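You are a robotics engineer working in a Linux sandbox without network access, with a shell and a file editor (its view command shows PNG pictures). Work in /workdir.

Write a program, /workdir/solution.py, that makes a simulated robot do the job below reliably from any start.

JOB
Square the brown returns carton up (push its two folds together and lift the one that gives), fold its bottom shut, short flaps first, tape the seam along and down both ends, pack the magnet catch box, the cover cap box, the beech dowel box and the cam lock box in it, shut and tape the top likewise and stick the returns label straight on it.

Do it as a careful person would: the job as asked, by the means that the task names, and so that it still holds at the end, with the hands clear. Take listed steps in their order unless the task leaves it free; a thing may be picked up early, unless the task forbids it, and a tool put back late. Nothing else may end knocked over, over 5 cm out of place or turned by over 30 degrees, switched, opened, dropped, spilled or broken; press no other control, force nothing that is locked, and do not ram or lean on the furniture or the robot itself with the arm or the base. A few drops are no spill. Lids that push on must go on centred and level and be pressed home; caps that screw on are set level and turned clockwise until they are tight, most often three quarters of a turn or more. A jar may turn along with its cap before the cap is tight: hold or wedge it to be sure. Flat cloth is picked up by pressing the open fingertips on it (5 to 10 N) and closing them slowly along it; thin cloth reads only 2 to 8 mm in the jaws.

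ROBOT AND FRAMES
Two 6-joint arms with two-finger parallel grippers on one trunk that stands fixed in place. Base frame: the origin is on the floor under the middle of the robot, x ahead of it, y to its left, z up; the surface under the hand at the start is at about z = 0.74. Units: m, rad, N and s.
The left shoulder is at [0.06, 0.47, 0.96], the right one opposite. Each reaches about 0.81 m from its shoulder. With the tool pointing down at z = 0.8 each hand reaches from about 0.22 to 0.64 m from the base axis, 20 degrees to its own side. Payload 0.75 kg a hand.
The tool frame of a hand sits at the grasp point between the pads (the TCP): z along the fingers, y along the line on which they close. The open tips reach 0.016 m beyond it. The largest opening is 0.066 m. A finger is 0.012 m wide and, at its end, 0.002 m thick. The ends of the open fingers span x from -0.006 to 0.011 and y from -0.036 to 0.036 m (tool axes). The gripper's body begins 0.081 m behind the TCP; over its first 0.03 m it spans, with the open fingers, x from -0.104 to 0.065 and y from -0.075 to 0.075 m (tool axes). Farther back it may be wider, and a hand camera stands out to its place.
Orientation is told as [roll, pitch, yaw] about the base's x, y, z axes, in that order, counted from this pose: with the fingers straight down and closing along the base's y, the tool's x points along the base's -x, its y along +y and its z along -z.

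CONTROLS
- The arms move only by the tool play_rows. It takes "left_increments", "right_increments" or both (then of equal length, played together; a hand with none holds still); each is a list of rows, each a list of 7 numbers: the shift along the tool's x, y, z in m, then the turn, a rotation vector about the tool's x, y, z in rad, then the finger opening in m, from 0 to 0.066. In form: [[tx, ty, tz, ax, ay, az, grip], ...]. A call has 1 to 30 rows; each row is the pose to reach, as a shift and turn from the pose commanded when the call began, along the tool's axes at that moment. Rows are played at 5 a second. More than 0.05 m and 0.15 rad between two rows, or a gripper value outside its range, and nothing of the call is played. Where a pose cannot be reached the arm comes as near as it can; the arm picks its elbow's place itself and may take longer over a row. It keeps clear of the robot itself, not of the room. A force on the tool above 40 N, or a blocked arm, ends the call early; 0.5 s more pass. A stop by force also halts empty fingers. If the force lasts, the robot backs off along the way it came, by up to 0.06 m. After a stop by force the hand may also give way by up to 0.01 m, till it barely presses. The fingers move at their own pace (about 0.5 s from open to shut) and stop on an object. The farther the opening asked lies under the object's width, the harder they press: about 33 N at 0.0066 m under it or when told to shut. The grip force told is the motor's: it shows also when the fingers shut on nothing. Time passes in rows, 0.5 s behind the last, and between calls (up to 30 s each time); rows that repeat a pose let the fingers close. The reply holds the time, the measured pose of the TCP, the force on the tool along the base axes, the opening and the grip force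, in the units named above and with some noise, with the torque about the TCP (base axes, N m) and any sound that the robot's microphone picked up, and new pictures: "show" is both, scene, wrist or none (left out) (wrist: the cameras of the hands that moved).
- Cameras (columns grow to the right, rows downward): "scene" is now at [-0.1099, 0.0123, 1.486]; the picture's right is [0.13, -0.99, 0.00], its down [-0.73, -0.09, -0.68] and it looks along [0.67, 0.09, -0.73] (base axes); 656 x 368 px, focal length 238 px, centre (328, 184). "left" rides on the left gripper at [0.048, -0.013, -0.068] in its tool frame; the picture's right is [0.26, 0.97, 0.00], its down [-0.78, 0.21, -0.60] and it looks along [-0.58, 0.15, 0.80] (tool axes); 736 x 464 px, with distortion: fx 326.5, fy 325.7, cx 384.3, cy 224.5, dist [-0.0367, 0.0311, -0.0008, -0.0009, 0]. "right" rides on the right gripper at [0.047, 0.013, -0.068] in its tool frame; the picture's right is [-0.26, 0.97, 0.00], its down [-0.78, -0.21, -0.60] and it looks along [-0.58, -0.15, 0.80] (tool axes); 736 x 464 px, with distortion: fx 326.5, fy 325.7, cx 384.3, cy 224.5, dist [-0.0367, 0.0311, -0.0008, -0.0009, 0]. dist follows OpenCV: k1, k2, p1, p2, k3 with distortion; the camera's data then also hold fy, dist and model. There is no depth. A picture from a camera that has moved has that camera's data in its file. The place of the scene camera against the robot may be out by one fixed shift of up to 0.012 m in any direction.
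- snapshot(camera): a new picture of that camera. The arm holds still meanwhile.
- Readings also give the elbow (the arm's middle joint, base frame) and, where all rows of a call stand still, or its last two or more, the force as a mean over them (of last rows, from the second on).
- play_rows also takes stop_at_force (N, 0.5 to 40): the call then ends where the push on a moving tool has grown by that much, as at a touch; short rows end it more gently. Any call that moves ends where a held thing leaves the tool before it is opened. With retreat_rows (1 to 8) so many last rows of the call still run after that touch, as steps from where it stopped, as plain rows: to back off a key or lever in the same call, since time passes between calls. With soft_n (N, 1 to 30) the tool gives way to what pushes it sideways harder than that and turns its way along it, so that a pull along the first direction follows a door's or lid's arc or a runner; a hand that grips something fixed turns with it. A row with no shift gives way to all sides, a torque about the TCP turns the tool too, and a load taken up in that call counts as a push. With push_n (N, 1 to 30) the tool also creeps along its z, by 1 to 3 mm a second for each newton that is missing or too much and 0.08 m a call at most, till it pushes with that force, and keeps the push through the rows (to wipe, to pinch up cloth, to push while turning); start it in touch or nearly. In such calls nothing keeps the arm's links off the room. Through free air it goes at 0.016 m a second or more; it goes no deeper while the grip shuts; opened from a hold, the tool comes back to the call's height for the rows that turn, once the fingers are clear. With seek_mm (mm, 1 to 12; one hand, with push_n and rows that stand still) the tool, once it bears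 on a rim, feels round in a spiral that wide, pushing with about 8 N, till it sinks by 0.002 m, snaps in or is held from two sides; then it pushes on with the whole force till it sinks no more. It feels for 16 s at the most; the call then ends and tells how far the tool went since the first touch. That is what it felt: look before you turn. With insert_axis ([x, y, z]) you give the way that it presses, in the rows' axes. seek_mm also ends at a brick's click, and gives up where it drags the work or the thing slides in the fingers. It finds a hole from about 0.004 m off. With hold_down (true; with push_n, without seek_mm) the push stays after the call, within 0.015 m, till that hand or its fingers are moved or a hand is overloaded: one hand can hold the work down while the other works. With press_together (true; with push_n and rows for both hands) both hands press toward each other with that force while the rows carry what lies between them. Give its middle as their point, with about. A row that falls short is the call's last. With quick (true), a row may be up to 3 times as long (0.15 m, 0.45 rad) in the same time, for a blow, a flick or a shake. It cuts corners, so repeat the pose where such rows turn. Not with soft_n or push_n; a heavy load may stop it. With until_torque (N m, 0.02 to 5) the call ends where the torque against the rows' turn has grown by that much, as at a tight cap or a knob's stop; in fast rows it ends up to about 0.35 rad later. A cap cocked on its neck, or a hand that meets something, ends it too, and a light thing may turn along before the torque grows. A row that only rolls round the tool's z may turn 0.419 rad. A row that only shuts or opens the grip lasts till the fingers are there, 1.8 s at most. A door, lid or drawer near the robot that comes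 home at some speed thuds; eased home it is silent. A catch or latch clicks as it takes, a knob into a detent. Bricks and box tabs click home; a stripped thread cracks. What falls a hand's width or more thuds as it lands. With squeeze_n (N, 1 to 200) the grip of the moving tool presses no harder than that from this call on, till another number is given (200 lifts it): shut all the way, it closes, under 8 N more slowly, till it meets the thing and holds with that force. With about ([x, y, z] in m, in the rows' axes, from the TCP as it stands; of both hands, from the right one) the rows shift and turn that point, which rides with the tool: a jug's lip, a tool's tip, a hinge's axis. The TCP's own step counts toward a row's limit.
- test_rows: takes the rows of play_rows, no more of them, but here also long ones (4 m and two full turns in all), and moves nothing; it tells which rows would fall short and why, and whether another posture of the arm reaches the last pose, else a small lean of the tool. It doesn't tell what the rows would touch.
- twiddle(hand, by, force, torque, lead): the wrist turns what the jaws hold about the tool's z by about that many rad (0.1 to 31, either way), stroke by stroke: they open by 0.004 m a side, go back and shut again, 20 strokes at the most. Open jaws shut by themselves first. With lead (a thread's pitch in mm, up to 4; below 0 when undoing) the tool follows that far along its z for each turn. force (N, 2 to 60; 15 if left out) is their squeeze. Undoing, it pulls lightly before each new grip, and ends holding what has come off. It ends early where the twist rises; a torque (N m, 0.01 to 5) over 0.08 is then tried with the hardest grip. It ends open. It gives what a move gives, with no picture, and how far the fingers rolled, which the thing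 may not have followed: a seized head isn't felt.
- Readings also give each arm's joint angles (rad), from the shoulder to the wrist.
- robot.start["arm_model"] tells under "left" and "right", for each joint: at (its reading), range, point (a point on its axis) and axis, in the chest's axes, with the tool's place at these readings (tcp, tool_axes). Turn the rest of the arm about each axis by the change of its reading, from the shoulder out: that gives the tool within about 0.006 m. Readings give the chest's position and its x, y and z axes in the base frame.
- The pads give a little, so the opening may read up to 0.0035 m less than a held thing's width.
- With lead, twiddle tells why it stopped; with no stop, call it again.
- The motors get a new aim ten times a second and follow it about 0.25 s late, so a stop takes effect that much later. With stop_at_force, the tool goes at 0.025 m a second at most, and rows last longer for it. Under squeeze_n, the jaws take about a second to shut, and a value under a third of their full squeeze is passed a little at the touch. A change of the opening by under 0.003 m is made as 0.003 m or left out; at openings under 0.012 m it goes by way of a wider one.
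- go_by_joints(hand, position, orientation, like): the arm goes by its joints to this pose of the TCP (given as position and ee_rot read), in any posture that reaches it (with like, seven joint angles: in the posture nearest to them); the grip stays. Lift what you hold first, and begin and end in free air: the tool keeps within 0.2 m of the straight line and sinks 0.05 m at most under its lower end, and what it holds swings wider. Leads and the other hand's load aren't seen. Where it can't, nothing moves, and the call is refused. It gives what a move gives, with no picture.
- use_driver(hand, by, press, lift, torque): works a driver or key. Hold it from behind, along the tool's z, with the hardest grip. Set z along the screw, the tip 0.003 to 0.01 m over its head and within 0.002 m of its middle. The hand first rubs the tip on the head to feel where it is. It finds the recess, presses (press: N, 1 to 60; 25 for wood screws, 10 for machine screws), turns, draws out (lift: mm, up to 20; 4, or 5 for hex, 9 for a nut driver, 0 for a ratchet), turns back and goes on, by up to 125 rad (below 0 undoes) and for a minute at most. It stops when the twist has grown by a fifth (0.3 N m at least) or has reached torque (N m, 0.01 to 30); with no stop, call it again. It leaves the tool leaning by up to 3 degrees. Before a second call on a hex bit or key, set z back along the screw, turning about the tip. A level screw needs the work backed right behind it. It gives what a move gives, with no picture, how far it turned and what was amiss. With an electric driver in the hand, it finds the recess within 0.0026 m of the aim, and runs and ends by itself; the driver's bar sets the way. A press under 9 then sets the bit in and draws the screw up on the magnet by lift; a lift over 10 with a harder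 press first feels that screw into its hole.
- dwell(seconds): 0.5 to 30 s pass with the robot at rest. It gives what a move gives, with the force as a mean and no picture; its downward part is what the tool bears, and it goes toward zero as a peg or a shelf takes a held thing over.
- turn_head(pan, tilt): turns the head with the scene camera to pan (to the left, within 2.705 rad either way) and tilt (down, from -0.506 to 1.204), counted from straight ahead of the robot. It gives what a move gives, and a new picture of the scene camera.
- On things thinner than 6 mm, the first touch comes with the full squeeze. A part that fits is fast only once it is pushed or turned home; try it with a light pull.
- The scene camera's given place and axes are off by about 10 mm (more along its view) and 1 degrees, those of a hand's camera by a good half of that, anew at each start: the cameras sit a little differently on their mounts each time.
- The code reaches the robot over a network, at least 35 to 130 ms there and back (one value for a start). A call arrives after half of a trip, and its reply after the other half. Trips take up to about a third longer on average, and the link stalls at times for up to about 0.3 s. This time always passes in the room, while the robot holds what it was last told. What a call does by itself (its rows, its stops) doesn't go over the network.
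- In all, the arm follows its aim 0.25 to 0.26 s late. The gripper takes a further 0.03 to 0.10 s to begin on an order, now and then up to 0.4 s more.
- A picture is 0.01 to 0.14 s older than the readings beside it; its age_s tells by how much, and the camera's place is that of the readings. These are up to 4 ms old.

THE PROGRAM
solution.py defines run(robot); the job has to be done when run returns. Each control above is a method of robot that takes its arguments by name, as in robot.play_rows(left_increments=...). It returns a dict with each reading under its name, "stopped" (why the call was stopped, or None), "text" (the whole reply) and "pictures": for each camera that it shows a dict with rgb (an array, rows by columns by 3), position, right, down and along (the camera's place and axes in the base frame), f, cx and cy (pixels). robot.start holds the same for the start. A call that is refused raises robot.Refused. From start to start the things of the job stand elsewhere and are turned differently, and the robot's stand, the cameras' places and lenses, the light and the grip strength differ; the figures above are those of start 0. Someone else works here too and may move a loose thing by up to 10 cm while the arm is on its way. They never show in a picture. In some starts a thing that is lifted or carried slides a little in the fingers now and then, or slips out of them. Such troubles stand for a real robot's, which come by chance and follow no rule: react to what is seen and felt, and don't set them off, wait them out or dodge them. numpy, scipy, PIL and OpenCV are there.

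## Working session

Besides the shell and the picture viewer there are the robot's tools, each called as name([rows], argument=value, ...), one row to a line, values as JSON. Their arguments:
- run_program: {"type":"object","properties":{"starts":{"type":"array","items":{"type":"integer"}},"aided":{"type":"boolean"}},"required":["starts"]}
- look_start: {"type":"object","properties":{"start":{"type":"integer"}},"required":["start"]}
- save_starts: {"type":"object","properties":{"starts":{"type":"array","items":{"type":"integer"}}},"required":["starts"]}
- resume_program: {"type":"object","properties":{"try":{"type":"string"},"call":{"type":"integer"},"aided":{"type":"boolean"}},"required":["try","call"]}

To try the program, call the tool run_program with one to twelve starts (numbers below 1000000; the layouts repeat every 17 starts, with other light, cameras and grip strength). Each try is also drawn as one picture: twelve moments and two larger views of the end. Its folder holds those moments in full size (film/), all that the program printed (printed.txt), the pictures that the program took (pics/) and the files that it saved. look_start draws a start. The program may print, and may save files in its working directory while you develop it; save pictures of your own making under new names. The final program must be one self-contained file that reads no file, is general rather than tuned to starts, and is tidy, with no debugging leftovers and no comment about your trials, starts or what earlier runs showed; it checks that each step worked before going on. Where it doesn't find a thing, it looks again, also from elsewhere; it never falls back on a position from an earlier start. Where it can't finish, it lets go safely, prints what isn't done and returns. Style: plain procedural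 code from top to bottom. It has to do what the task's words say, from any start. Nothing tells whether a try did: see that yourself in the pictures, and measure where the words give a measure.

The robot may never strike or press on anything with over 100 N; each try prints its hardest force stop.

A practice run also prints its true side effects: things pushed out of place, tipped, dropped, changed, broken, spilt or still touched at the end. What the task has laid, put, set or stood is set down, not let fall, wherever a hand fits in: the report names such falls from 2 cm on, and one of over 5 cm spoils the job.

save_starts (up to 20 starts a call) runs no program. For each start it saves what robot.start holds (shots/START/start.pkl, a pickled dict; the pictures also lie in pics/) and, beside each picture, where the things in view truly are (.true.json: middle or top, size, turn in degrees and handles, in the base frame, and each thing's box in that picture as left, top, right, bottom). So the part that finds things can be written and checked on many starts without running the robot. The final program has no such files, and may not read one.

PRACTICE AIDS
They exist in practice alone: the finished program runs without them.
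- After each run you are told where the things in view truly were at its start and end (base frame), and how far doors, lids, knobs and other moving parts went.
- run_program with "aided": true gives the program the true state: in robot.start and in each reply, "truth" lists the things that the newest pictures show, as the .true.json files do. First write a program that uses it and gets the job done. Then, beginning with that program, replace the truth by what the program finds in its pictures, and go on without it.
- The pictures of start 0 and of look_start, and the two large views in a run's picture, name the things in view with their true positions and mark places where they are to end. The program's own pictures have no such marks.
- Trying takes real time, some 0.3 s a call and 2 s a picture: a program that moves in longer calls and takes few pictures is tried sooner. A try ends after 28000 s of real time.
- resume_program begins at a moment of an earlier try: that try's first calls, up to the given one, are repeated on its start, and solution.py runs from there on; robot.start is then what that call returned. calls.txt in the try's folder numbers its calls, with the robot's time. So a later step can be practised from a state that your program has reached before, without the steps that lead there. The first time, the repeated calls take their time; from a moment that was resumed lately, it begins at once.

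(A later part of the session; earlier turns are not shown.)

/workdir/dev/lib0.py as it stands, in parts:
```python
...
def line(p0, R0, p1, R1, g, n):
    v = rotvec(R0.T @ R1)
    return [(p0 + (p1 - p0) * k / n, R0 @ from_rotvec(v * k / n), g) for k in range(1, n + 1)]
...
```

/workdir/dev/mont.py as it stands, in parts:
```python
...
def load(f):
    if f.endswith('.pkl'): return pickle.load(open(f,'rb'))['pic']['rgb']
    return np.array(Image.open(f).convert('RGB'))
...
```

```bash
cd /workdir; ls; ls dev runs; cat dev/lib0.py
```

```text
dev
pics
runs
shots
solution.py
start0
dev:
camerr.py
ctl.py
e1.py
e2.py
e3.py
e4.py
e5.py
e6.py
err2.py
err3.py
errmodel.py
geo.py
kin.py
lib0.py
m0.png
m1.png
m2.png
mont.py
pnp.py
pnp_0.pkl
pnp_3.pkl
v.png
v2.png

runs:
002_start1
003_start0
004_start0
005_start0
006_start0
007_start0
008_start0
008_start3
009_start0
import math
import time
import pickle
import numpy as np
import cv2
from scipy.spatial.transform import Rotation as Rot

HANDS = ("left", "right")
DOWN = np.diag([-1.0, 1.0, -1.0])
OPEN = 0.066
X, Y, Z = np.eye(3)
S = {}

def vec(*a): return np.array(a, float)
def unit(v): return np.asarray(v, float) / np.linalg.norm(v)
def rot(axis, deg): return Rot.from_rotvec(unit(axis) * math.radians(deg)).as_matrix()
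def rotvec(R): return Rot.from_matrix(R).as_rotvec()
def from_rotvec(v): return Rot.from_rotvec(v).as_matrix()
def frame(z, x=None, y=None):
    z = unit(z)
    if x is not None:
        x = unit(x - z * (z @ x)); y = np.cross(z, x)
    else:
        y = unit(y - z * (z @ y)); x = np.cross(y, z)
    return np.column_stack([x, y, z])
def rpy_to_R(e): return Rot.from_euler("xyz", e).as_matrix() @ DOWN
def R_to_rpy(R): return Rot.from_matrix(R @ DOWN.T).as_euler("xyz")

LIMITS = np.array([[-3.054, 3.054], [-1.815, 1.2217], [0.035, 3.106], [-3.054, 3.054], [-1.8326, 2.199], [-3.054, 3.054]])
UPPER, BEND = math.hypot(0.0595, 0.3), math.atan2(0.0595, 0.3)
def shoulder(h): return vec(0.06, 0.47 if h == "left" else -0.47, 0.96)
def ry(a): return from_rotvec(Y * a)
def rz(a): return from_rotvec(Z * a)
def fk(h, q):
    s = -1 if h == "left" else 1
    R1 = rz(s * q[0]) @ ry(q[1]); e = shoulder(h) + R1 @ vec(0.0595, 0, 0.3)
    R2 = R1 @ ry(q[2]); w = e + R2[:, 2] * 0.3
    R = R2 @ rz(s * q[3]) @ ry(q[4]) @ rz(s * q[5])
    return w + 0.2 * R[:, 2], R, e, w
def ik(h, p, R):
    s = -1 if h == "left" else 1
    w = p - 0.2 * R[:, 2] - shoulder(h)
    q0 = math.atan2(w[1], w[0]); r = math.hypot(w[0], w[1]); d = math.hypot(r, w[2])
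    c = (d * d - UPPER ** 2 - 0.09) / (2 * UPPER * 0.3)
    if abs(c) > 1: return []
    b = math.acos(c)
    a = math.atan2(r, w[2]) - math.atan2(0.3 * math.sin(b), UPPER + 0.3 * math.cos(b))
    q1, q2 = a - BEND, b + BEND
    M = (rz(q0) @ ry(q1 + q2)).T @ R
    out = []
    for f in (1, -1):
        q4 = f * math.acos(max(-1, min(1, M[2, 2])))
        q3 = math.atan2(f * M[1, 2], f * M[0, 2]); q5 = math.atan2(f * M[2, 1], -f * M[2, 0])
        out.append(np.array([s * q0, q1, q2, s * q3, q4, s * q5]))
    return out
def margin(q): return float(np.min(np.minimum(q - LIMITS[:, 0], LIMITS[:, 1] - q)))

def take(r):
    S["r"] = r
    for h in HANDS:
        if h + "_position" in r:
            S[h]["p"] = np.array(r[h + "_position"], float)
            S[h]["R"] = rpy_to_R(r[h + "_ee_rot"])
            S[h]["q"] = np.delete(np.array(r[h + "_joint angles"], float), 2)
            S[h]["f"] = np.array(r[h + "_force"], float)
            S[h]["w"] = r[h + "_gripper_width"]
    return r

def begin(robot):
    S["robot"] = robot
    for h in HANDS: S[h] = {}
    take(robot.start)
    for h in HANDS:
        S[h].update(cp=S[h]["p"].copy(), cR=S[h]["R"].copy(), g=OPEN)

def play(paths, **kw):
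    """paths: hand -> list of (p, R, grip) commanded poses."""
    n = len(next(iter(paths.values())))
    r = None
    for i in range(0, n, 30):
        args = {}
        for h, path in paths.items():
            cp, cR = S[h]["cp"], S[h]["cR"]
            args[h + "_increments"] = [[*map(float, cR.T @ (p - cp)), *map(float, rotvec(cR.T @ R)), float(g)] for p, R, g in path[i:i + 30]]
        r = take(S["robot"].play_rows(**args, **kw))
        for h, path in paths.items():
            S[h]["cp"], S[h]["cR"], S[h]["g"] = path[i:i + 30][-1]
        extra = [l for l in r["text"].split("\n") if not l.startswith(("left", "right", "clock", "chest", "head", "stops so", "truth", "pictures"))]
        if extra: log("   TXT", " | ".join(extra)[:400])
        if r["stopped"] or "push_n" in kw or "soft_n" in kw:
            for h in paths:
                S[h]["cp"], S[h]["cR"] = S[h]["p"].copy(), S[h]["R"].copy()
        if r["stopped"]: break
    return r

def line(p0, R0, p1, R1, g, n):
    v = rotvec(R0.T @ R1)
    return [(p0 + (p1 - p0) * k / n, R0 @ from_rotvec(v * k / n), g) for k in range(1, n + 1)]
def count(p0, R0, p1, R1, step=0.04, turn=0.14):
    return max(1, math.ceil(np.linalg.norm(p1 - p0) / step), math.ceil(np.linalg.norm(rotvec(R0.T @ R1)) / turn))
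def move(step=0.04, turn=0.14, opts={}, **goals):
    goals = {h: (S[h]["cp"] if g[0] is None else np.array(g[0], float), S[h]["cR"] if g[1] is None else g[1], g[2] if len(g) > 2 else S[h]["g"]) for h, g in goals.items()}
    n = max(count(S[h]["cp"], S[h]["cR"], p, R, step, turn) for h, (p, R, g) in goals.items())
    return play({h: line(S[h]["cp"], S[h]["cR"], p, R, g, n) for h, (p, R, g) in goals.items()}, **opts)

CAM = {"left": (vec(0.048, -0.013, -0.068), np.column_stack([unit([0.26, 0.97, 0]), unit([-0.78, 0.21, -0.60]), unit([-0.58, 0.15, 0.80])])),
       "right": (vec(0.047, 0.013, -0.068), np.column_stack([unit([-0.26, 0.97, 0]), unit([-0.78, -0.21, -0.60]), unit([-0.58, -0.15, 0.80])]))}
def look_pose(h, eye, target, up):
    """Tool pose that puts the hand camera at eye looking at target, with the picture's top toward up."""
    a = unit(np.array(target, float) - eye); C = frame(a, y=-np.array(up, float))
    u, _, vt = np.linalg.svd(CAM[h][1]); R = C @ (u @ vt).T
    return np.array(eye, float) - R @ CAM[h][0], R
def snap(c, name=None):
    r = S["robot"].snapshot(camera=c)
    pic = r["pictures"][c]
    if name:
        with open(name + ".pkl", "wb") as f:
            pickle.dump({"pic": pic, "truth": r.get("truth"), "state": {h: dict(S[h]) for h in HANDS}}, f)
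    return pic
def show(tag=""):
    for h in HANDS:
        s = S[h]
        print(tag, h, "p", s["p"].round(4), "err_mm", ((s["p"] - s["cp"]) * 1000).round(1), "rerr", np.degrees(rotvec(s["R"] @ s["cR"].T)).round(1), "f", s["f"], "w", s["w"], "q", s["q"].round(2))
def goto(h, p, R):
    take(S["robot"].go_by_joints(hand=h, position=[float(v) for v in p], orientation=[float(v) for v in R_to_rpy(R)]))
    S[h]["cp"], S[h]["cR"] = np.array(p, float), R
def grip(h, g, **kw):
    return play({h: [(S[h]["cp"], S[h]["cR"], g)]}, **kw)
def truth(name):
    for t in S["r"].get("truth") or []:
        if t["name"] == name: return t
LOG = open("log.txt", "w")
def log(*a):
    print(*a, file=LOG, flush=True)
def show(tag=""):
    for h in HANDS:
        s = S[h]
        log(tag, h[0], "p", s["p"].round(4), "e", ((s["p"] - s["cp"]) * 1000).round(1), "re", np.degrees(rotvec(s["R"] @ s["cR"].T)).round(1), "f", s["f"], "w", s["w"], "q", s["q"].round(2))
def angles(tr):
    out = []
    for t in tr or []:
        n = t["name"].replace("brown returns carton", "").strip()
        if "now" in t: out.append("".join(w[0] for w in n.split()) + "=%g" % t["now"])
        elif n == "": out.insert(0, "C%s yaw%g tilt%g" % (t["centre"], t["yaw"], t["tilt"]))
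    return " ".join(sorted(out))
def scene(name):
    r = S["robot"].snapshot(camera="scene")
    S["truth"] = r.get("truth")
    with open(name + ".pkl", "wb") as f:
        pickle.dump({"pic": r["pictures"]["scene"], "truth": r.get("truth"), "state": {h: dict(S[h]) for h in HANDS}}, f)
    log(name, "t=%.0f" % S["r"]["clock"], angles(r.get("truth")))
    return r["pictures"]["scene"]
def tfind(name):
    for t in S["truth"]:
        if t["name"] == name: return t
def tool(az, tilt, roll=0):
    """Fingers leaning by tilt from straight down toward azimuth az; roll 0: big camera on top, fingers side by side."""
    return rot(Z, az) @ rot(Y, -tilt) @ DOWN @ rot(Z, roll)
TIP = 0.016
def at(tip, R): return np.array(tip, float) - TIP * R[:, 2], R

def press(h, d, n, rows=5, **kw):
    s = S[h]
    return play({h: [(s["cp"], s["cR"], s["g"])] * rows}, push_n=n, insert_axis=[float(v) for v in s["cR"].T @ unit(d)], **kw)
def settle(h, p, R=None, tol=0.0015, n=4):
    for _ in range(n):
        e = p - S[h]["p"]
        v = np.zeros(3) if R is None else rotvec(R @ S[h]["R"].T)
        if np.linalg.norm(e) < tol and np.linalg.norm(v) < 0.012: break
        move(**{h: (S[h]["cp"] + e, from_rotvec(v) @ S[h]["cR"])})
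```

```bash
cd /workdir; cat dev/errmodel.py dev/pnp.py dev/geo.py dev/mont.py; cat dev/err3.py
```

```text
import sys;sys.path.insert(0,'dev')
exec(open('dev/lib0.py').read().replace('open("log.txt", "w")','None'))
from scipy.optimize import least_squares
def chain(h,q):
    s=-1 if h=='left' else 1
    o=shoulder(h);R0=rz(s*q[0]);R1=R0@ry(q[1]);e=o+R1@vec(0.0595,0,0.3);R2=R1@ry(q[2]);w=e+R2[:,2]*0.3
    R3=R2@rz(s*q[3]);R4=R3@ry(q[4]);R=R4@rz(s*q[5]);p=w+0.2*R[:,2]
    return [o,o,e,w,w,w],[s*Z,R0[:,1],R1[:,1],s*R2[:,2],R3[:,1],s*R4[:,2]],p,R
def grav(h,q):
    O,A,p,R=chain(h,q);o,e,w=O[0],O[2],O[3]
    ms=[(1,0.8,(o+e)/2*0.4+e*0.6),(2,0.8,e+(w-e)*0.6),(4,0.75,w+R[:,2]*0.07),(5,0.1,p+R@vec(-0.08,0,-0.125))]
    return np.array([sum(A[j]@np.cross(c-O[j],-Z*9.8*m) for k,m,c in ms if k>=j) for j in range(6)])
if __name__=='__main__':
  rows=[]
  for st in '30':
    D=pickle.load(open(f'dev/pnp_{st}.pkl','rb'))
    for h in HANDS:
        T=[]
        for k,(d,r) in D.items():
            if k[1]!=h[0] or r[1][:3].max()>0.002: continue
            s=d['state'][h];O,A,p,R=chain(h,s['q']);cp=d['pic']['position']
            J=np.array([np.r_[np.cross(a,cp-o),a] for o,a in zip(O,A)]).T
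            Jm=np.block([[R,np.zeros((3,3))],[np.zeros((3,3)),R]])
            T.append((k,s['q'],J,Jm,r[0],np.linalg.cholesky(np.linalg.inv(r[4]+np.diag([0.0005**2]*3+[0.001**2]*3))).T,grav(h,s['q']),s))
        def res(x,full=False):
            out=[]
            for k,q,J,Jm,y,W,g,s in T:
                dq=x[:6]+np.r_[0,x[12:17]*g[1:]]+np.r_[0,x[17:22]*np.tanh(g[1:]/np.array([.1,.1,.05,.05,.02]))]
                e=y-J@dq-Jm@x[6:12]
                out.append(e if full else W@e)
            return np.array(out) if full else np.r_[np.concatenate(out),x[:6]/0.05,x[6:9]/0.005,x[9:12]/0.01,x[12:]/0.1]
        r=least_squares(res,np.zeros(22));x=r.x;E=res(x,True)
        print(st,h,len(T),'off',np.degrees(x[:6]).round(2),'mount',(x[6:9]*1000).round(1),np.degrees(x[9:12]).round(2))
        print('   compl',np.degrees(x[12:17]).round(2),'play',np.degrees(x[17:22]).round(2),'res',(E[:,:3].std(0)*1000).round(1),np.degrees(E[:,3:].std(0)).round(2))
        for k,q,J,Jm,y,W,g,s in T:
            rows.append((st,h,k,q,np.degrees(np.linalg.solve(J,y-Jm@x[6:12])),g))
  from PIL import Image
  im=np.full((4*230,6*230,3),255,'uint8')
  for st,h,k,q,dq,g in rows:
    r=('30'.index(st))*2+HANDS.index(h)
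    for j in range(6):
        gs=[1,8,5,1,1,0.12][j];xv=g[j]/gs if j else q[0]-0.6
        cv2.circle(im,(int(j*230+115+xv*100),int(r*230+115-np.clip(dq[j],-4.4,4.4)*25)),2,(255,0,0) if k[-1]=='b' else (0,0,255),-1)
  for r in range(4):
    for d in range(-4,5): im[r*230+115+d*25,::(1 if d==0 else 4)]=128
    im[r*230]=0
  for j in range(6): im[:,j*230]=0;im[::3,j*230+115]=128
  Image.fromarray(im).save('dev/v.png')
import sys;sys.path.insert(0,'dev')
from geo import *
from camerr import moved
from scipy.spatial.transform import Rotation as Rot
from scipy.optimize import least_squares
from scipy.ndimage import map_coordinates
import glob
# segments in (b,a,z) ; interior is to the left when seen from above
def model(g=np.zeros(6)):
    zl=lambda a:0.7455+0.002+(0.105-a)*0.035
    S=[((-0.127-g[0],-0.05,0.753),(-0.127-g[0],-0.25,0.753)),((0.127+g[0],-0.25,0.753),(0.127+g[0],-0.05,0.753)),
       ((-0.123-g[1],0.10,zl(0.1)),(-0.123-g[1],-0.04,zl(-0.04))),((0.123+g[1],-0.04,zl(-0.04)),(0.123+g[1],0.10,zl(0.1))),
       ((0.12,0.103+g[2],zl(0.103)),(0.055,0.103+g[2],zl(0.103))),((-0.055,0.103+g[2],zl(0.103)),(-0.12,0.103+g[2],zl(0.103))),
       ((-0.12,-0.253-g[3],0.753),(-0.055,-0.253-g[3],0.753)),((0.055,-0.253-g[3],0.753),(0.12,-0.253-g[3],0.753))]
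    P=[];N=[];I=[]
    for i,(a,b) in enumerate(S):
        a=np.array(a);b=np.array(b);d=b-a;n=int(np.linalg.norm(d)/0.005)
        o=np.array([d[1],-d[0],0]);o/=np.linalg.norm(o)
        for t in np.linspace(0,1,n):P.append(a+d*t);N.append(np.r_[d/np.linalg.norm(d)]);I.append(i)
    return np.array(P),np.array(N),np.array(I)
def fit(p,C,yaw):
    P,T,I=model();R=Rot.from_euler('z',yaw,degrees=True).as_matrix();P=P@R.T+[C[0],C[1],0];T=T@R.T
    im=cv2.GaussianBlur(p['rgb'].astype('float32'),(0,0),0.7);ch=im[...,0]-im[...,2]
    ctr=P.mean(0)
    x=np.zeros(6)
    for rng in (45,45,25,12,6,4,4):
        q=moved(p,x);u=proj(q,P);t=proj(q,P+T*0.001)-u;t/=np.linalg.norm(t,axis=1)[:,None];n=np.c_[t[:,1],-t[:,0]]
        n*=np.sign(((u-proj(q,ctr))*n).sum(1))[:,None]
        s=np.arange(-rng,rng+12,0.5);X=u[:,None]+n[:,None]*s[None,:,None]
        v=map_coordinates(ch,[X[...,1],X[...,0]],order=1,cval=np.nan)
        keep=[];obs=[]
        for i in range(len(P)):
            best=None
            for k in np.nonzero((v[i,:-1]>30)&(v[i,1:]<=30))[0]:
                if k>=6 and k+22<len(s) and v[i,k-6]>42 and np.nanmin(v[i,k:k+22])<-20:
                    lv=v[i,k-6]*0.45
                    for j in range(k-5,k+4):
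                        if v[i,j]>lv>=v[i,j+1]:
                            d=s[j]+0.5*(v[i,j]-lv)/(v[i,j]-v[i,j+1])
                            if best is None or abs(d)<abs(best):best=d
                            break
            if best is not None: keep.append(i);obs.append(u[i]+n[i]*best)
        if len(keep)<30:return None
        obs=np.array(obs);nn=n[keep]
        f=lambda x:np.r_[((proj(moved(p,x),P[keep])-obs)*nn).sum(1),x[:3]/0.05,x[3:]/0.2]
        r=least_squares(f,x,loss='cauchy',f_scale=rng/8);x=r.x
    cov=np.linalg.inv(r.jac.T@r.jac)*0.5**2
    res=r.fun[:-6]
    return x,np.sqrt(np.diag(cov)),np.median(np.abs(res)),[np.median(res[I[keep]==i]) if (I[keep]==i).sum()>3 else np.nan for i in range(8)],cov,(np.array(keep),obs,nn)
if __name__=='__main__':
  for run,C,yaw in (('runs/008_start3',(0.41,0.005),0),('runs/008_start0',(0.3905,-0.040),2.2)):
    out={}
    for f in sorted(glob.glob(run+'/c*.pkl')):
        d=L(f);r=fit(d['pic'],C,yaw)
        if r is None: continue
        d['pic'].pop('rgb');out[f.split('/')[-1][:-4]]=(d,r)
    pickle.dump(out,open(run+'/../../dev/pnp_%s.pkl'%run[-1],'wb'))
    print(run,len(out),np.nanmedian([r[3] for d,r in out.values()],0).round(2),np.median([r[2] for d,r in out.values()]))
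    for k,(d,r) in list(out.items())[::5]: print(k,(r[0][:3]*1000).round(1),np.degrees(r[0][3:]).round(1),'sd',(r[1][:3]*1000).max().round(1),np.degrees(r[1][3:]).max().round(2),round(r[2],2))
import pickle,numpy as np,cv2
from PIL import Image
def K(p): return np.array([[p['f'],0,p['cx']],[0,p.get('fy',p['f']),p['cy']],[0,0,1.]]), np.array(p.get('dist',np.zeros(5)),float)
def proj(p,P):
    P=np.asarray(P,float);sh=P.shape[:-1]
    C=np.column_stack([p['right'],p['down'],p['along']]);q=(P.reshape(-1,3)-p['position'])@C
    k,d=K(p);x=q[:,0]/q[:,2];y=q[:,1]/q[:,2];r=x*x+y*y;f=1+d[0]*r+d[1]*r*r
    u=x*f+2*d[2]*x*y+d[3]*(r+2*x*x);v=y*f+d[2]*(r+2*y*y)+2*d[3]*x*y
    return np.stack([k[0,0]*u+k[0,2],k[1,1]*v+k[1,2]],-1).reshape(*sh,2)
def ray(p,uv):
    k,d=K(p);n=cv2.undistortPoints(np.array(uv,float).reshape(-1,1,2),k,d).reshape(-1,2)
    return np.column_stack([n,np.ones(len(n))])@np.array([p['right'],p['down'],p['along']])
def onz(p,uv,z):
    r=ray(p,uv);return p['position']+r*((z-p['position'][2])/r[:,2])[:,None]
def ortho(p,x0,x1,y0,y1,z,res=0.0005):
    xs=np.arange(x1,x0,-res);ys=np.arange(y1,y0,-res)
    P=np.stack([*np.meshgrid(xs,ys,indexing='ij'),np.full((len(xs),len(ys)),z)],-1)
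    m=proj(p,P).astype('float32');return cv2.remap(p['rgb'],m[...,0],m[...,1],cv2.INTER_CUBIC)
def grid(im,x1,y1,res,step=0.02):
    im=im.copy();H,W=im.shape[:2]
    for x in np.arange(np.floor(x1/step)*step,x1-H*res,-step):
        r=int(round((x1-x)/res));im[r:r+1,::3]=(255,255,0);cv2.putText(im,f'{x:.2f}',(0,r),0,0.4,(255,255,0))
    for y in np.arange(np.floor(y1/step)*step,y1-W*res,-step):
        c=int(round((y1-y)/res));im[::3,c:c+1]=(255,255,0);cv2.putText(im,f'{y:.2f}',(c,12),0,0.35,(255,255,0))
    return im
def L(f): return pickle.load(open(f,'rb'))
import sys,pickle,numpy as np,cv2
from PIL import Image
def load(f):
    if f.endswith('.pkl'): return pickle.load(open(f,'rb'))['pic']['rgb']
    return np.array(Image.open(f).convert('RGB'))
def mont(files,cols=2,scale=1.0,out='dev/v.png',flip=False,crop=None):
    ims=[]
    for f in files:
        im=load(f).copy()
        if crop and im.shape[1]==656: im=im[crop[1]:crop[3],crop[0]:crop[2]]
        if flip and im.shape[1]==736: im=im[::-1,::-1].copy()
        im=cv2.resize(im,None,fx=scale,fy=scale,interpolation=cv2.INTER_AREA if scale<1 else cv2.INTER_CUBIC)
        cv2.putText(im,f.split('/')[-1][:-4],(4,16),0,0.5,(255,255,0),1,cv2.LINE_AA)
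        ims.append(im)
    H=max(i.shape[0] for i in ims);W=max(i.shape[1] for i in ims)
    ims=[np.pad(i,((0,H-i.shape[0]),(0,W-i.shape[1]),(0,0))) for i in ims]
    while len(ims)%cols: ims.append(np.zeros_like(ims[0]))
    Image.fromarray(np.vstack([np.hstack(ims[i:i+cols]) for i in range(0,len(ims),cols)])).save(out)
if __name__=='__main__':
    import argparse
    a=argparse.ArgumentParser();a.add_argument('files',nargs='+');a.add_argument('-c',type=int,default=2);a.add_argument('-s',type=float,default=1.0);a.add_argument('-o',default='dev/v.png');a.add_argument('-f',action='store_true');a.add_argument('-k',type=int,nargs=4)
    a=a.parse_args();mont(a.files,a.c,a.s,a.o,a.f,a.k)
import sys;sys.path.insert(0,'dev')
from errmodel import *
from pnp import model,moved,proj
P0,T0,I0=model()
out_n=np.c_[T0[:,1],-T0[:,0],0*T0[:,0]]; out_n*=np.sign(((P0-P0.mean(0))*out_n).sum(1))[:,None]
T=[]
for si,(st,C,yaw) in enumerate((('3',(0.41,0.005),0),('0',(0.3903,-0.040),2.25))):
    D=pickle.load(open(f'dev/pnp_{st}.pkl','rb'));Rz=rot(Z,yaw)
    for k,(d,r) in D.items():
        h='left' if k[1]=='l' else 'right'
        s=d['state'][h];O,A,p,R=chain(h,s['q']);cp=d['pic']['position']
        J=[np.r_[np.cross(a,cp-o),a] for o,a in zip(O,A)]
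        J+=[np.r_[R[:,i],0,0,0] for i in range(3)]+[np.r_[0,0,0,R[:,i]] for i in range(3)]
        gr=grav(h,s['q'])
        J+=[J[i]*gr[i] for i in range(1,5)]
        J+=[np.r_[e,0,0,0] for e in np.eye(3)]+[np.r_[np.cross(e,cp-O[0]),e] for e in (X,Y)]
        J+=[np.r_[unit(O[2]-O[0]),0,0,0],np.r_[unit(O[3]-O[2]),0,0,0]]
        T.append((si*2+HANDS.index(h),d['pic'],np.array(J).T,r[5],Rz,vec(*C,0)))
N=23
from scipy.sparse import lil_matrix
for name,use in (('base',range(12)),('compl',range(16)),('shift',list(range(12))+[16,17,18]),('links',list(range(12))+[21,22]),('all',range(23))):
    m=np.zeros(N);m[list(use)]=1
    sd=np.r_[[0.03]*6,[0.005]*3,[0.008]*3,[0.005]*4,[0.005]*3,[0.01]*2,[0.003]*2]
    def res(x):
        g=x[:16];P=P0+out_n*g[I0][:,None]+Z*g[8+I0][:,None]
        out=[]
        for a,pic,J,(keep,obs,nn),Rz,C in T:
            out.append(((proj(moved(pic,J@(m*x[16+a*N:16+a*N+N])),P[keep]@Rz.T+C)-obs)*nn).sum(1))
        return np.r_[np.concatenate(out),x[:16]/0.001,x[16:]/np.tile(sd,4)*1.0]
    x=np.zeros(16+4*N)
    for it in range(8):
        r=res(x)
        if it in(0,3):
            Jc=np.array([(res(x+np.eye(len(x))[i]*1e-5)-r)/1e-5 for i in range(len(x))]).T
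        w=1/(1+(r/(0.7 if it>1 else 20))**2);w[-len(x):]=8
        x=x-np.linalg.solve(Jc.T@(Jc*w[:,None]),Jc.T@(w*r))
    r=res(x)[:-len(x)]
    print(name,'med',np.median(np.abs(r)).round(3),'cost',np.log1p((r/0.7)**2).sum().round(0),'geom',(x[:16]*1000).round(1).tolist())
    for a in range(4):
        y=x[16+a*N:16+a*N+N]
        print('   off',np.degrees(y[:6]).round(2),'mount',(y[6:9]*1000).round(1),np.degrees(y[9:12]).round(2),'c',np.degrees(y[12:16]).round(2),'sh',(y[16:19]*1000).round(1),np.degrees(y[19:21]).round(2),(y[21:]*1000).round(1))
```

View /workdir/start0/pics/000_scene.png

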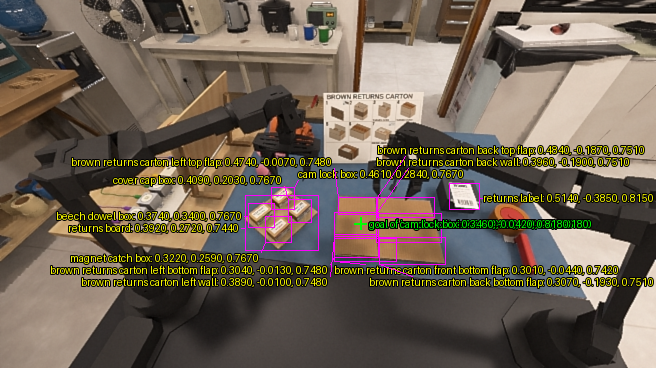

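```bash
cd /workdir; cat > dev/lay.py <<'E'
import json,glob,numpy as np,cv2
from PIL import Image
def T(s):
    out={}
    for f in glob.glob(f'shots/{s}/pics/*.true.json')+glob.glob(f'shots/{s}/*.true.json'):
        d=json.load(open(f))
        d=d if isinstance(d,list) else d.get('things',d)
        for t in d: out[t['name']]=t
    return out
if __name__=='__main__':
  ims=[]
  for s in range(17):
    t=T(s);im=np.full((190,360,3),255,'uint8')
    px=lambda p:(int(180-p[1]*280),int(190-(p[0]-0.1)*280))
    def rect(c,yaw,x0,x1,y0,y1,col):
        a=np.radians(yaw);R=np.array([[np.cos(a),-np.sin(a)],[np.sin(a),np.cos(a)]])
        cv2.polylines(im,[np.array([px(c[:2]+R@np.array(p)) for p in ((x0,y0),(x1,y0),(x1,y1),(x0,y1))])],True,col,1)
    c=t['brown returns carton'];rect(np.array(c['centre']),c['yaw']+90,-.1265,.1265,-.255,.105,(160,90,20));rect(np.array(c['centre']),c['yaw']+90,-.05,.05,-.105,.105,(160,90,20))
    row=[s,c['centre'][:2],round(c['yaw']+90)]
    for n,v in t.items():
        if n.startswith('brown'):continue
        z=v['size'];rect(np.array(v['centre']),v['yaw'],-z[0]/2,z[0]/2,-z[1]/2,z[1]/2,(0,0,200))
        if n in('returns board','label feeder','red tape gun'):row+=[n.split()[-1],v['centre'][:2],round(v['yaw'])]
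    cv2.line(im,px((.195,1)),px((.195,-1)),(0,0,0));cv2.line(im,px((.1,0)),px((.8,0)),(200,200,200));cv2.putText(im,str(s),(2,14),0,.5,(0,0,0));im[0]=0;im[:,0]=0
    ims.append(im);print(*row)
  ims+=[ims[0]*0]*3
  Image.fromarray(np.vstack([np.hstack(ims[i:i+4]) for i in range(0,20,4)])).save('dev/v.png')
E
python3 dev/lay.py; ls shots/0 shots/0/pics; cat dev/e5.py | head -60
```

```text
0 [0.39, -0.04] 2 board [0.392, 0.272] -33
shots/0:
pics
start.pkl

shots/0/pics:
000_left.json
000_left.png
000_left.true.json
000_right.json
000_right.png
000_right.true.json
000_scene.json
000_scene.png
000_scene.true.json

def run(robot):
    begin(robot)
    take(robot.turn_head(pan=0,tilt=0.95))
    move(left=(vec(0.25,0.45,1.05),DOWN), right=(vec(0.25,-0.45,1.05),DOWN))
    scene('s0')
    for k,(pan,tilt) in enumerate(((0.3,0.8),(-0.3,0.8),(0,1.2),(0,0.6),(0,0.95))):
        take(robot.turn_head(pan=pan,tilt=tilt)); scene('s%d'%(k+1))
    c=tfind('brown returns carton'); yaw=c['yaw']+90
    C=vec(*c['centre'][:2],0.75)-rot(Z,yaw)@Y*0.075
    rng=np.random.default_rng(1)
    for h in HANDS:
        sg=1 if h=='left' else -1
        n=0
        while n<36:
            e=vec(rng.uniform(0.2,0.55),sg*rng.uniform(-0.1,0.35)+C[1],rng.uniform(0.95,1.12))
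            a=rng.uniform(-np.pi,np.pi)
            p,R=look_pose(h,e,C+rng.normal(0,0.02,3)*[1,1,0],(np.cos(a),np.sin(a),0))
            qs=ik(h,p,R)
            if not qs or margin(qs[0])<0.2 or p[2]<0.9 or np.linalg.norm(e-C)<0.27: continue
            _,_,el,w=fk(h,qs[0])
            if w[2]<0.95: continue
            try: 
                take(robot.go_by_joints(hand=h, position=[float(v) for v in p], orientation=[float(v) for v in R_to_rpy(R)],like=[float(v) for v in np.insert(qs[0],2,0)]))
                S[h]['cp'],S[h]['cR']=p,R
            except robot.Refused as ex:
                log(ex); continue
            take(robot.dwell(seconds=0.5))
            snap(h,'c%s%02d'%(h[0],n)); n+=1
            if n%3==0:
                move(**{h:(p+rng.normal(0,0.03,3)*[1,1,0.5]+[0,0,0.02],from_rotvec(rng.normal(0,0.1,3))@R)}); move(**{h:(p,R)}); take(robot.dwell(seconds=0.5))
                snap(h,'c%s%02db'%(h[0],n-1))
        goto(h,vec(0.25,0.45*sg,1.05),DOWN)Traceback (most recent call last):
  File "/workdir/dev/lay.py", line 22, in <module>
    z=v['size'];rect(np.array(v['centre']),v['yaw'],-z[0]/2,z[0]/2,-z[1]/2,z[1]/2,(0,0,200))
      ~^^^^^^^^
KeyError: 'size'
```

View /workdir/dev/v.png

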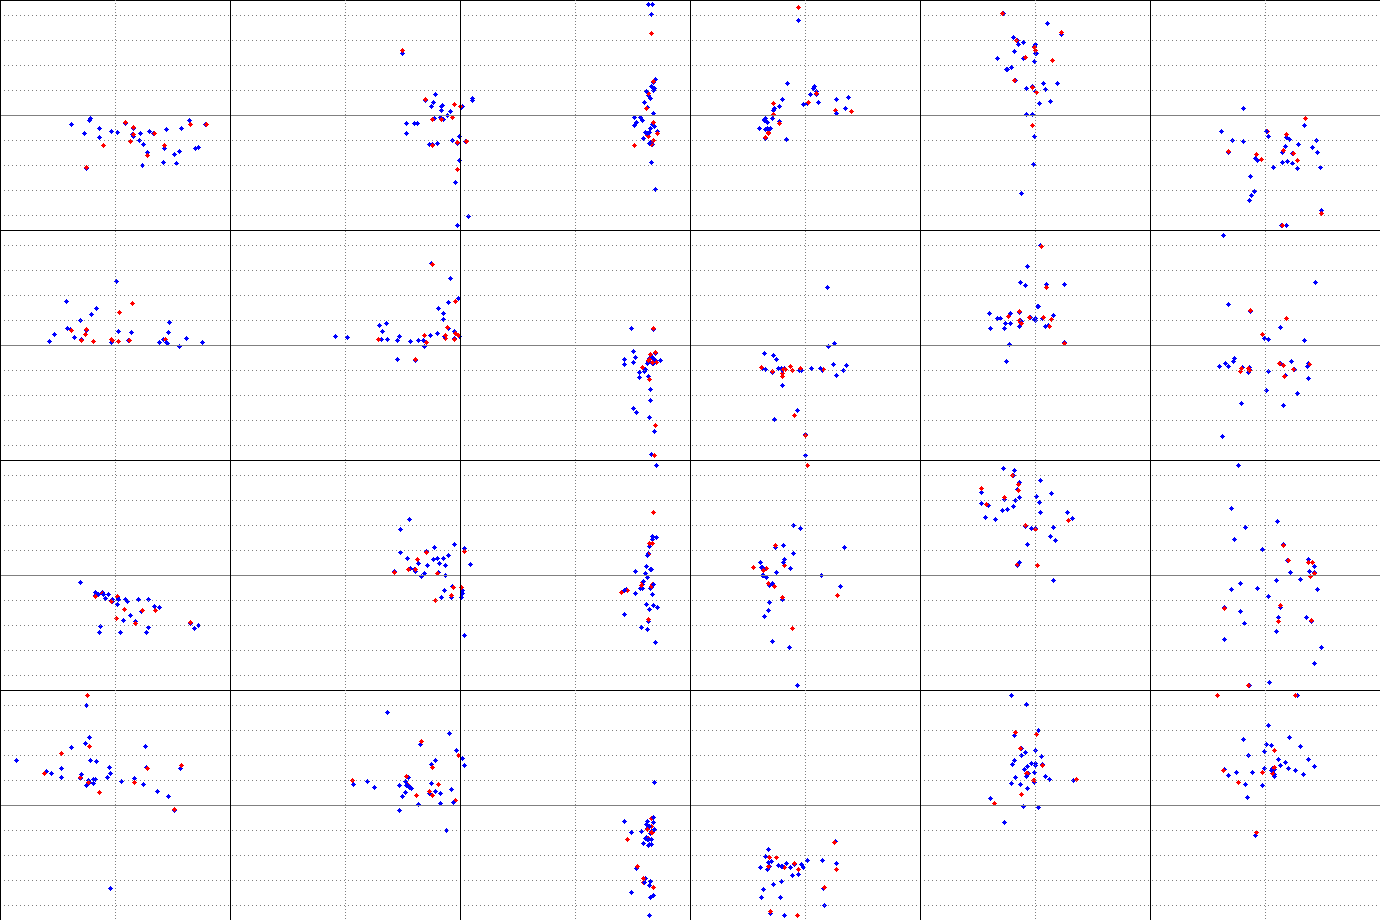

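```bash
cd /workdir; python3 - <<'E'
import json
d=json.load(open('shots/1/pics/000_scene.true.json'))
for t in d: print({k:v for k,v in t.items() if k!='box'})
E
sed -i "s/if n.startswith('brown'):continue/if n.startswith('brown') or 'size' not in v or 'centre' not in v:continue/" dev/lay.py; python3 dev/lay.py
```

```text
0 [0.39, -0.04] 2 board [0.392, 0.272] -33
1 [0.459, 0.054] 8 board [0.393, 0.341] -98
2 [0.43, -0.004] 2 board [0.416, 0.253] -71
3 [0.41, 0.005] 0 board [0.381, 0.289] 159
4 [0.455, -0.047] -1 board [0.455, 0.219] 26Traceback (most recent call last):
  File "<stdin>", line 3, in <module>
AttributeError: 'str' object has no attribute 'items'
Traceback (most recent call last):
  File "/workdir/dev/lay.py", line 18, in <module>
    c=t['brown returns carton'];rect(np.array(c['centre']),c['yaw']+90,-.1265,.1265,-.255,.105,(160,90,20));rect(np.array(c['centre']),c['yaw']+90,-.05,.05,-.105,.105,(160,90,20))
      ~^^^^^^^^^^^^^^^^^^^^^^^^
KeyError: 'brown returns carton'
```

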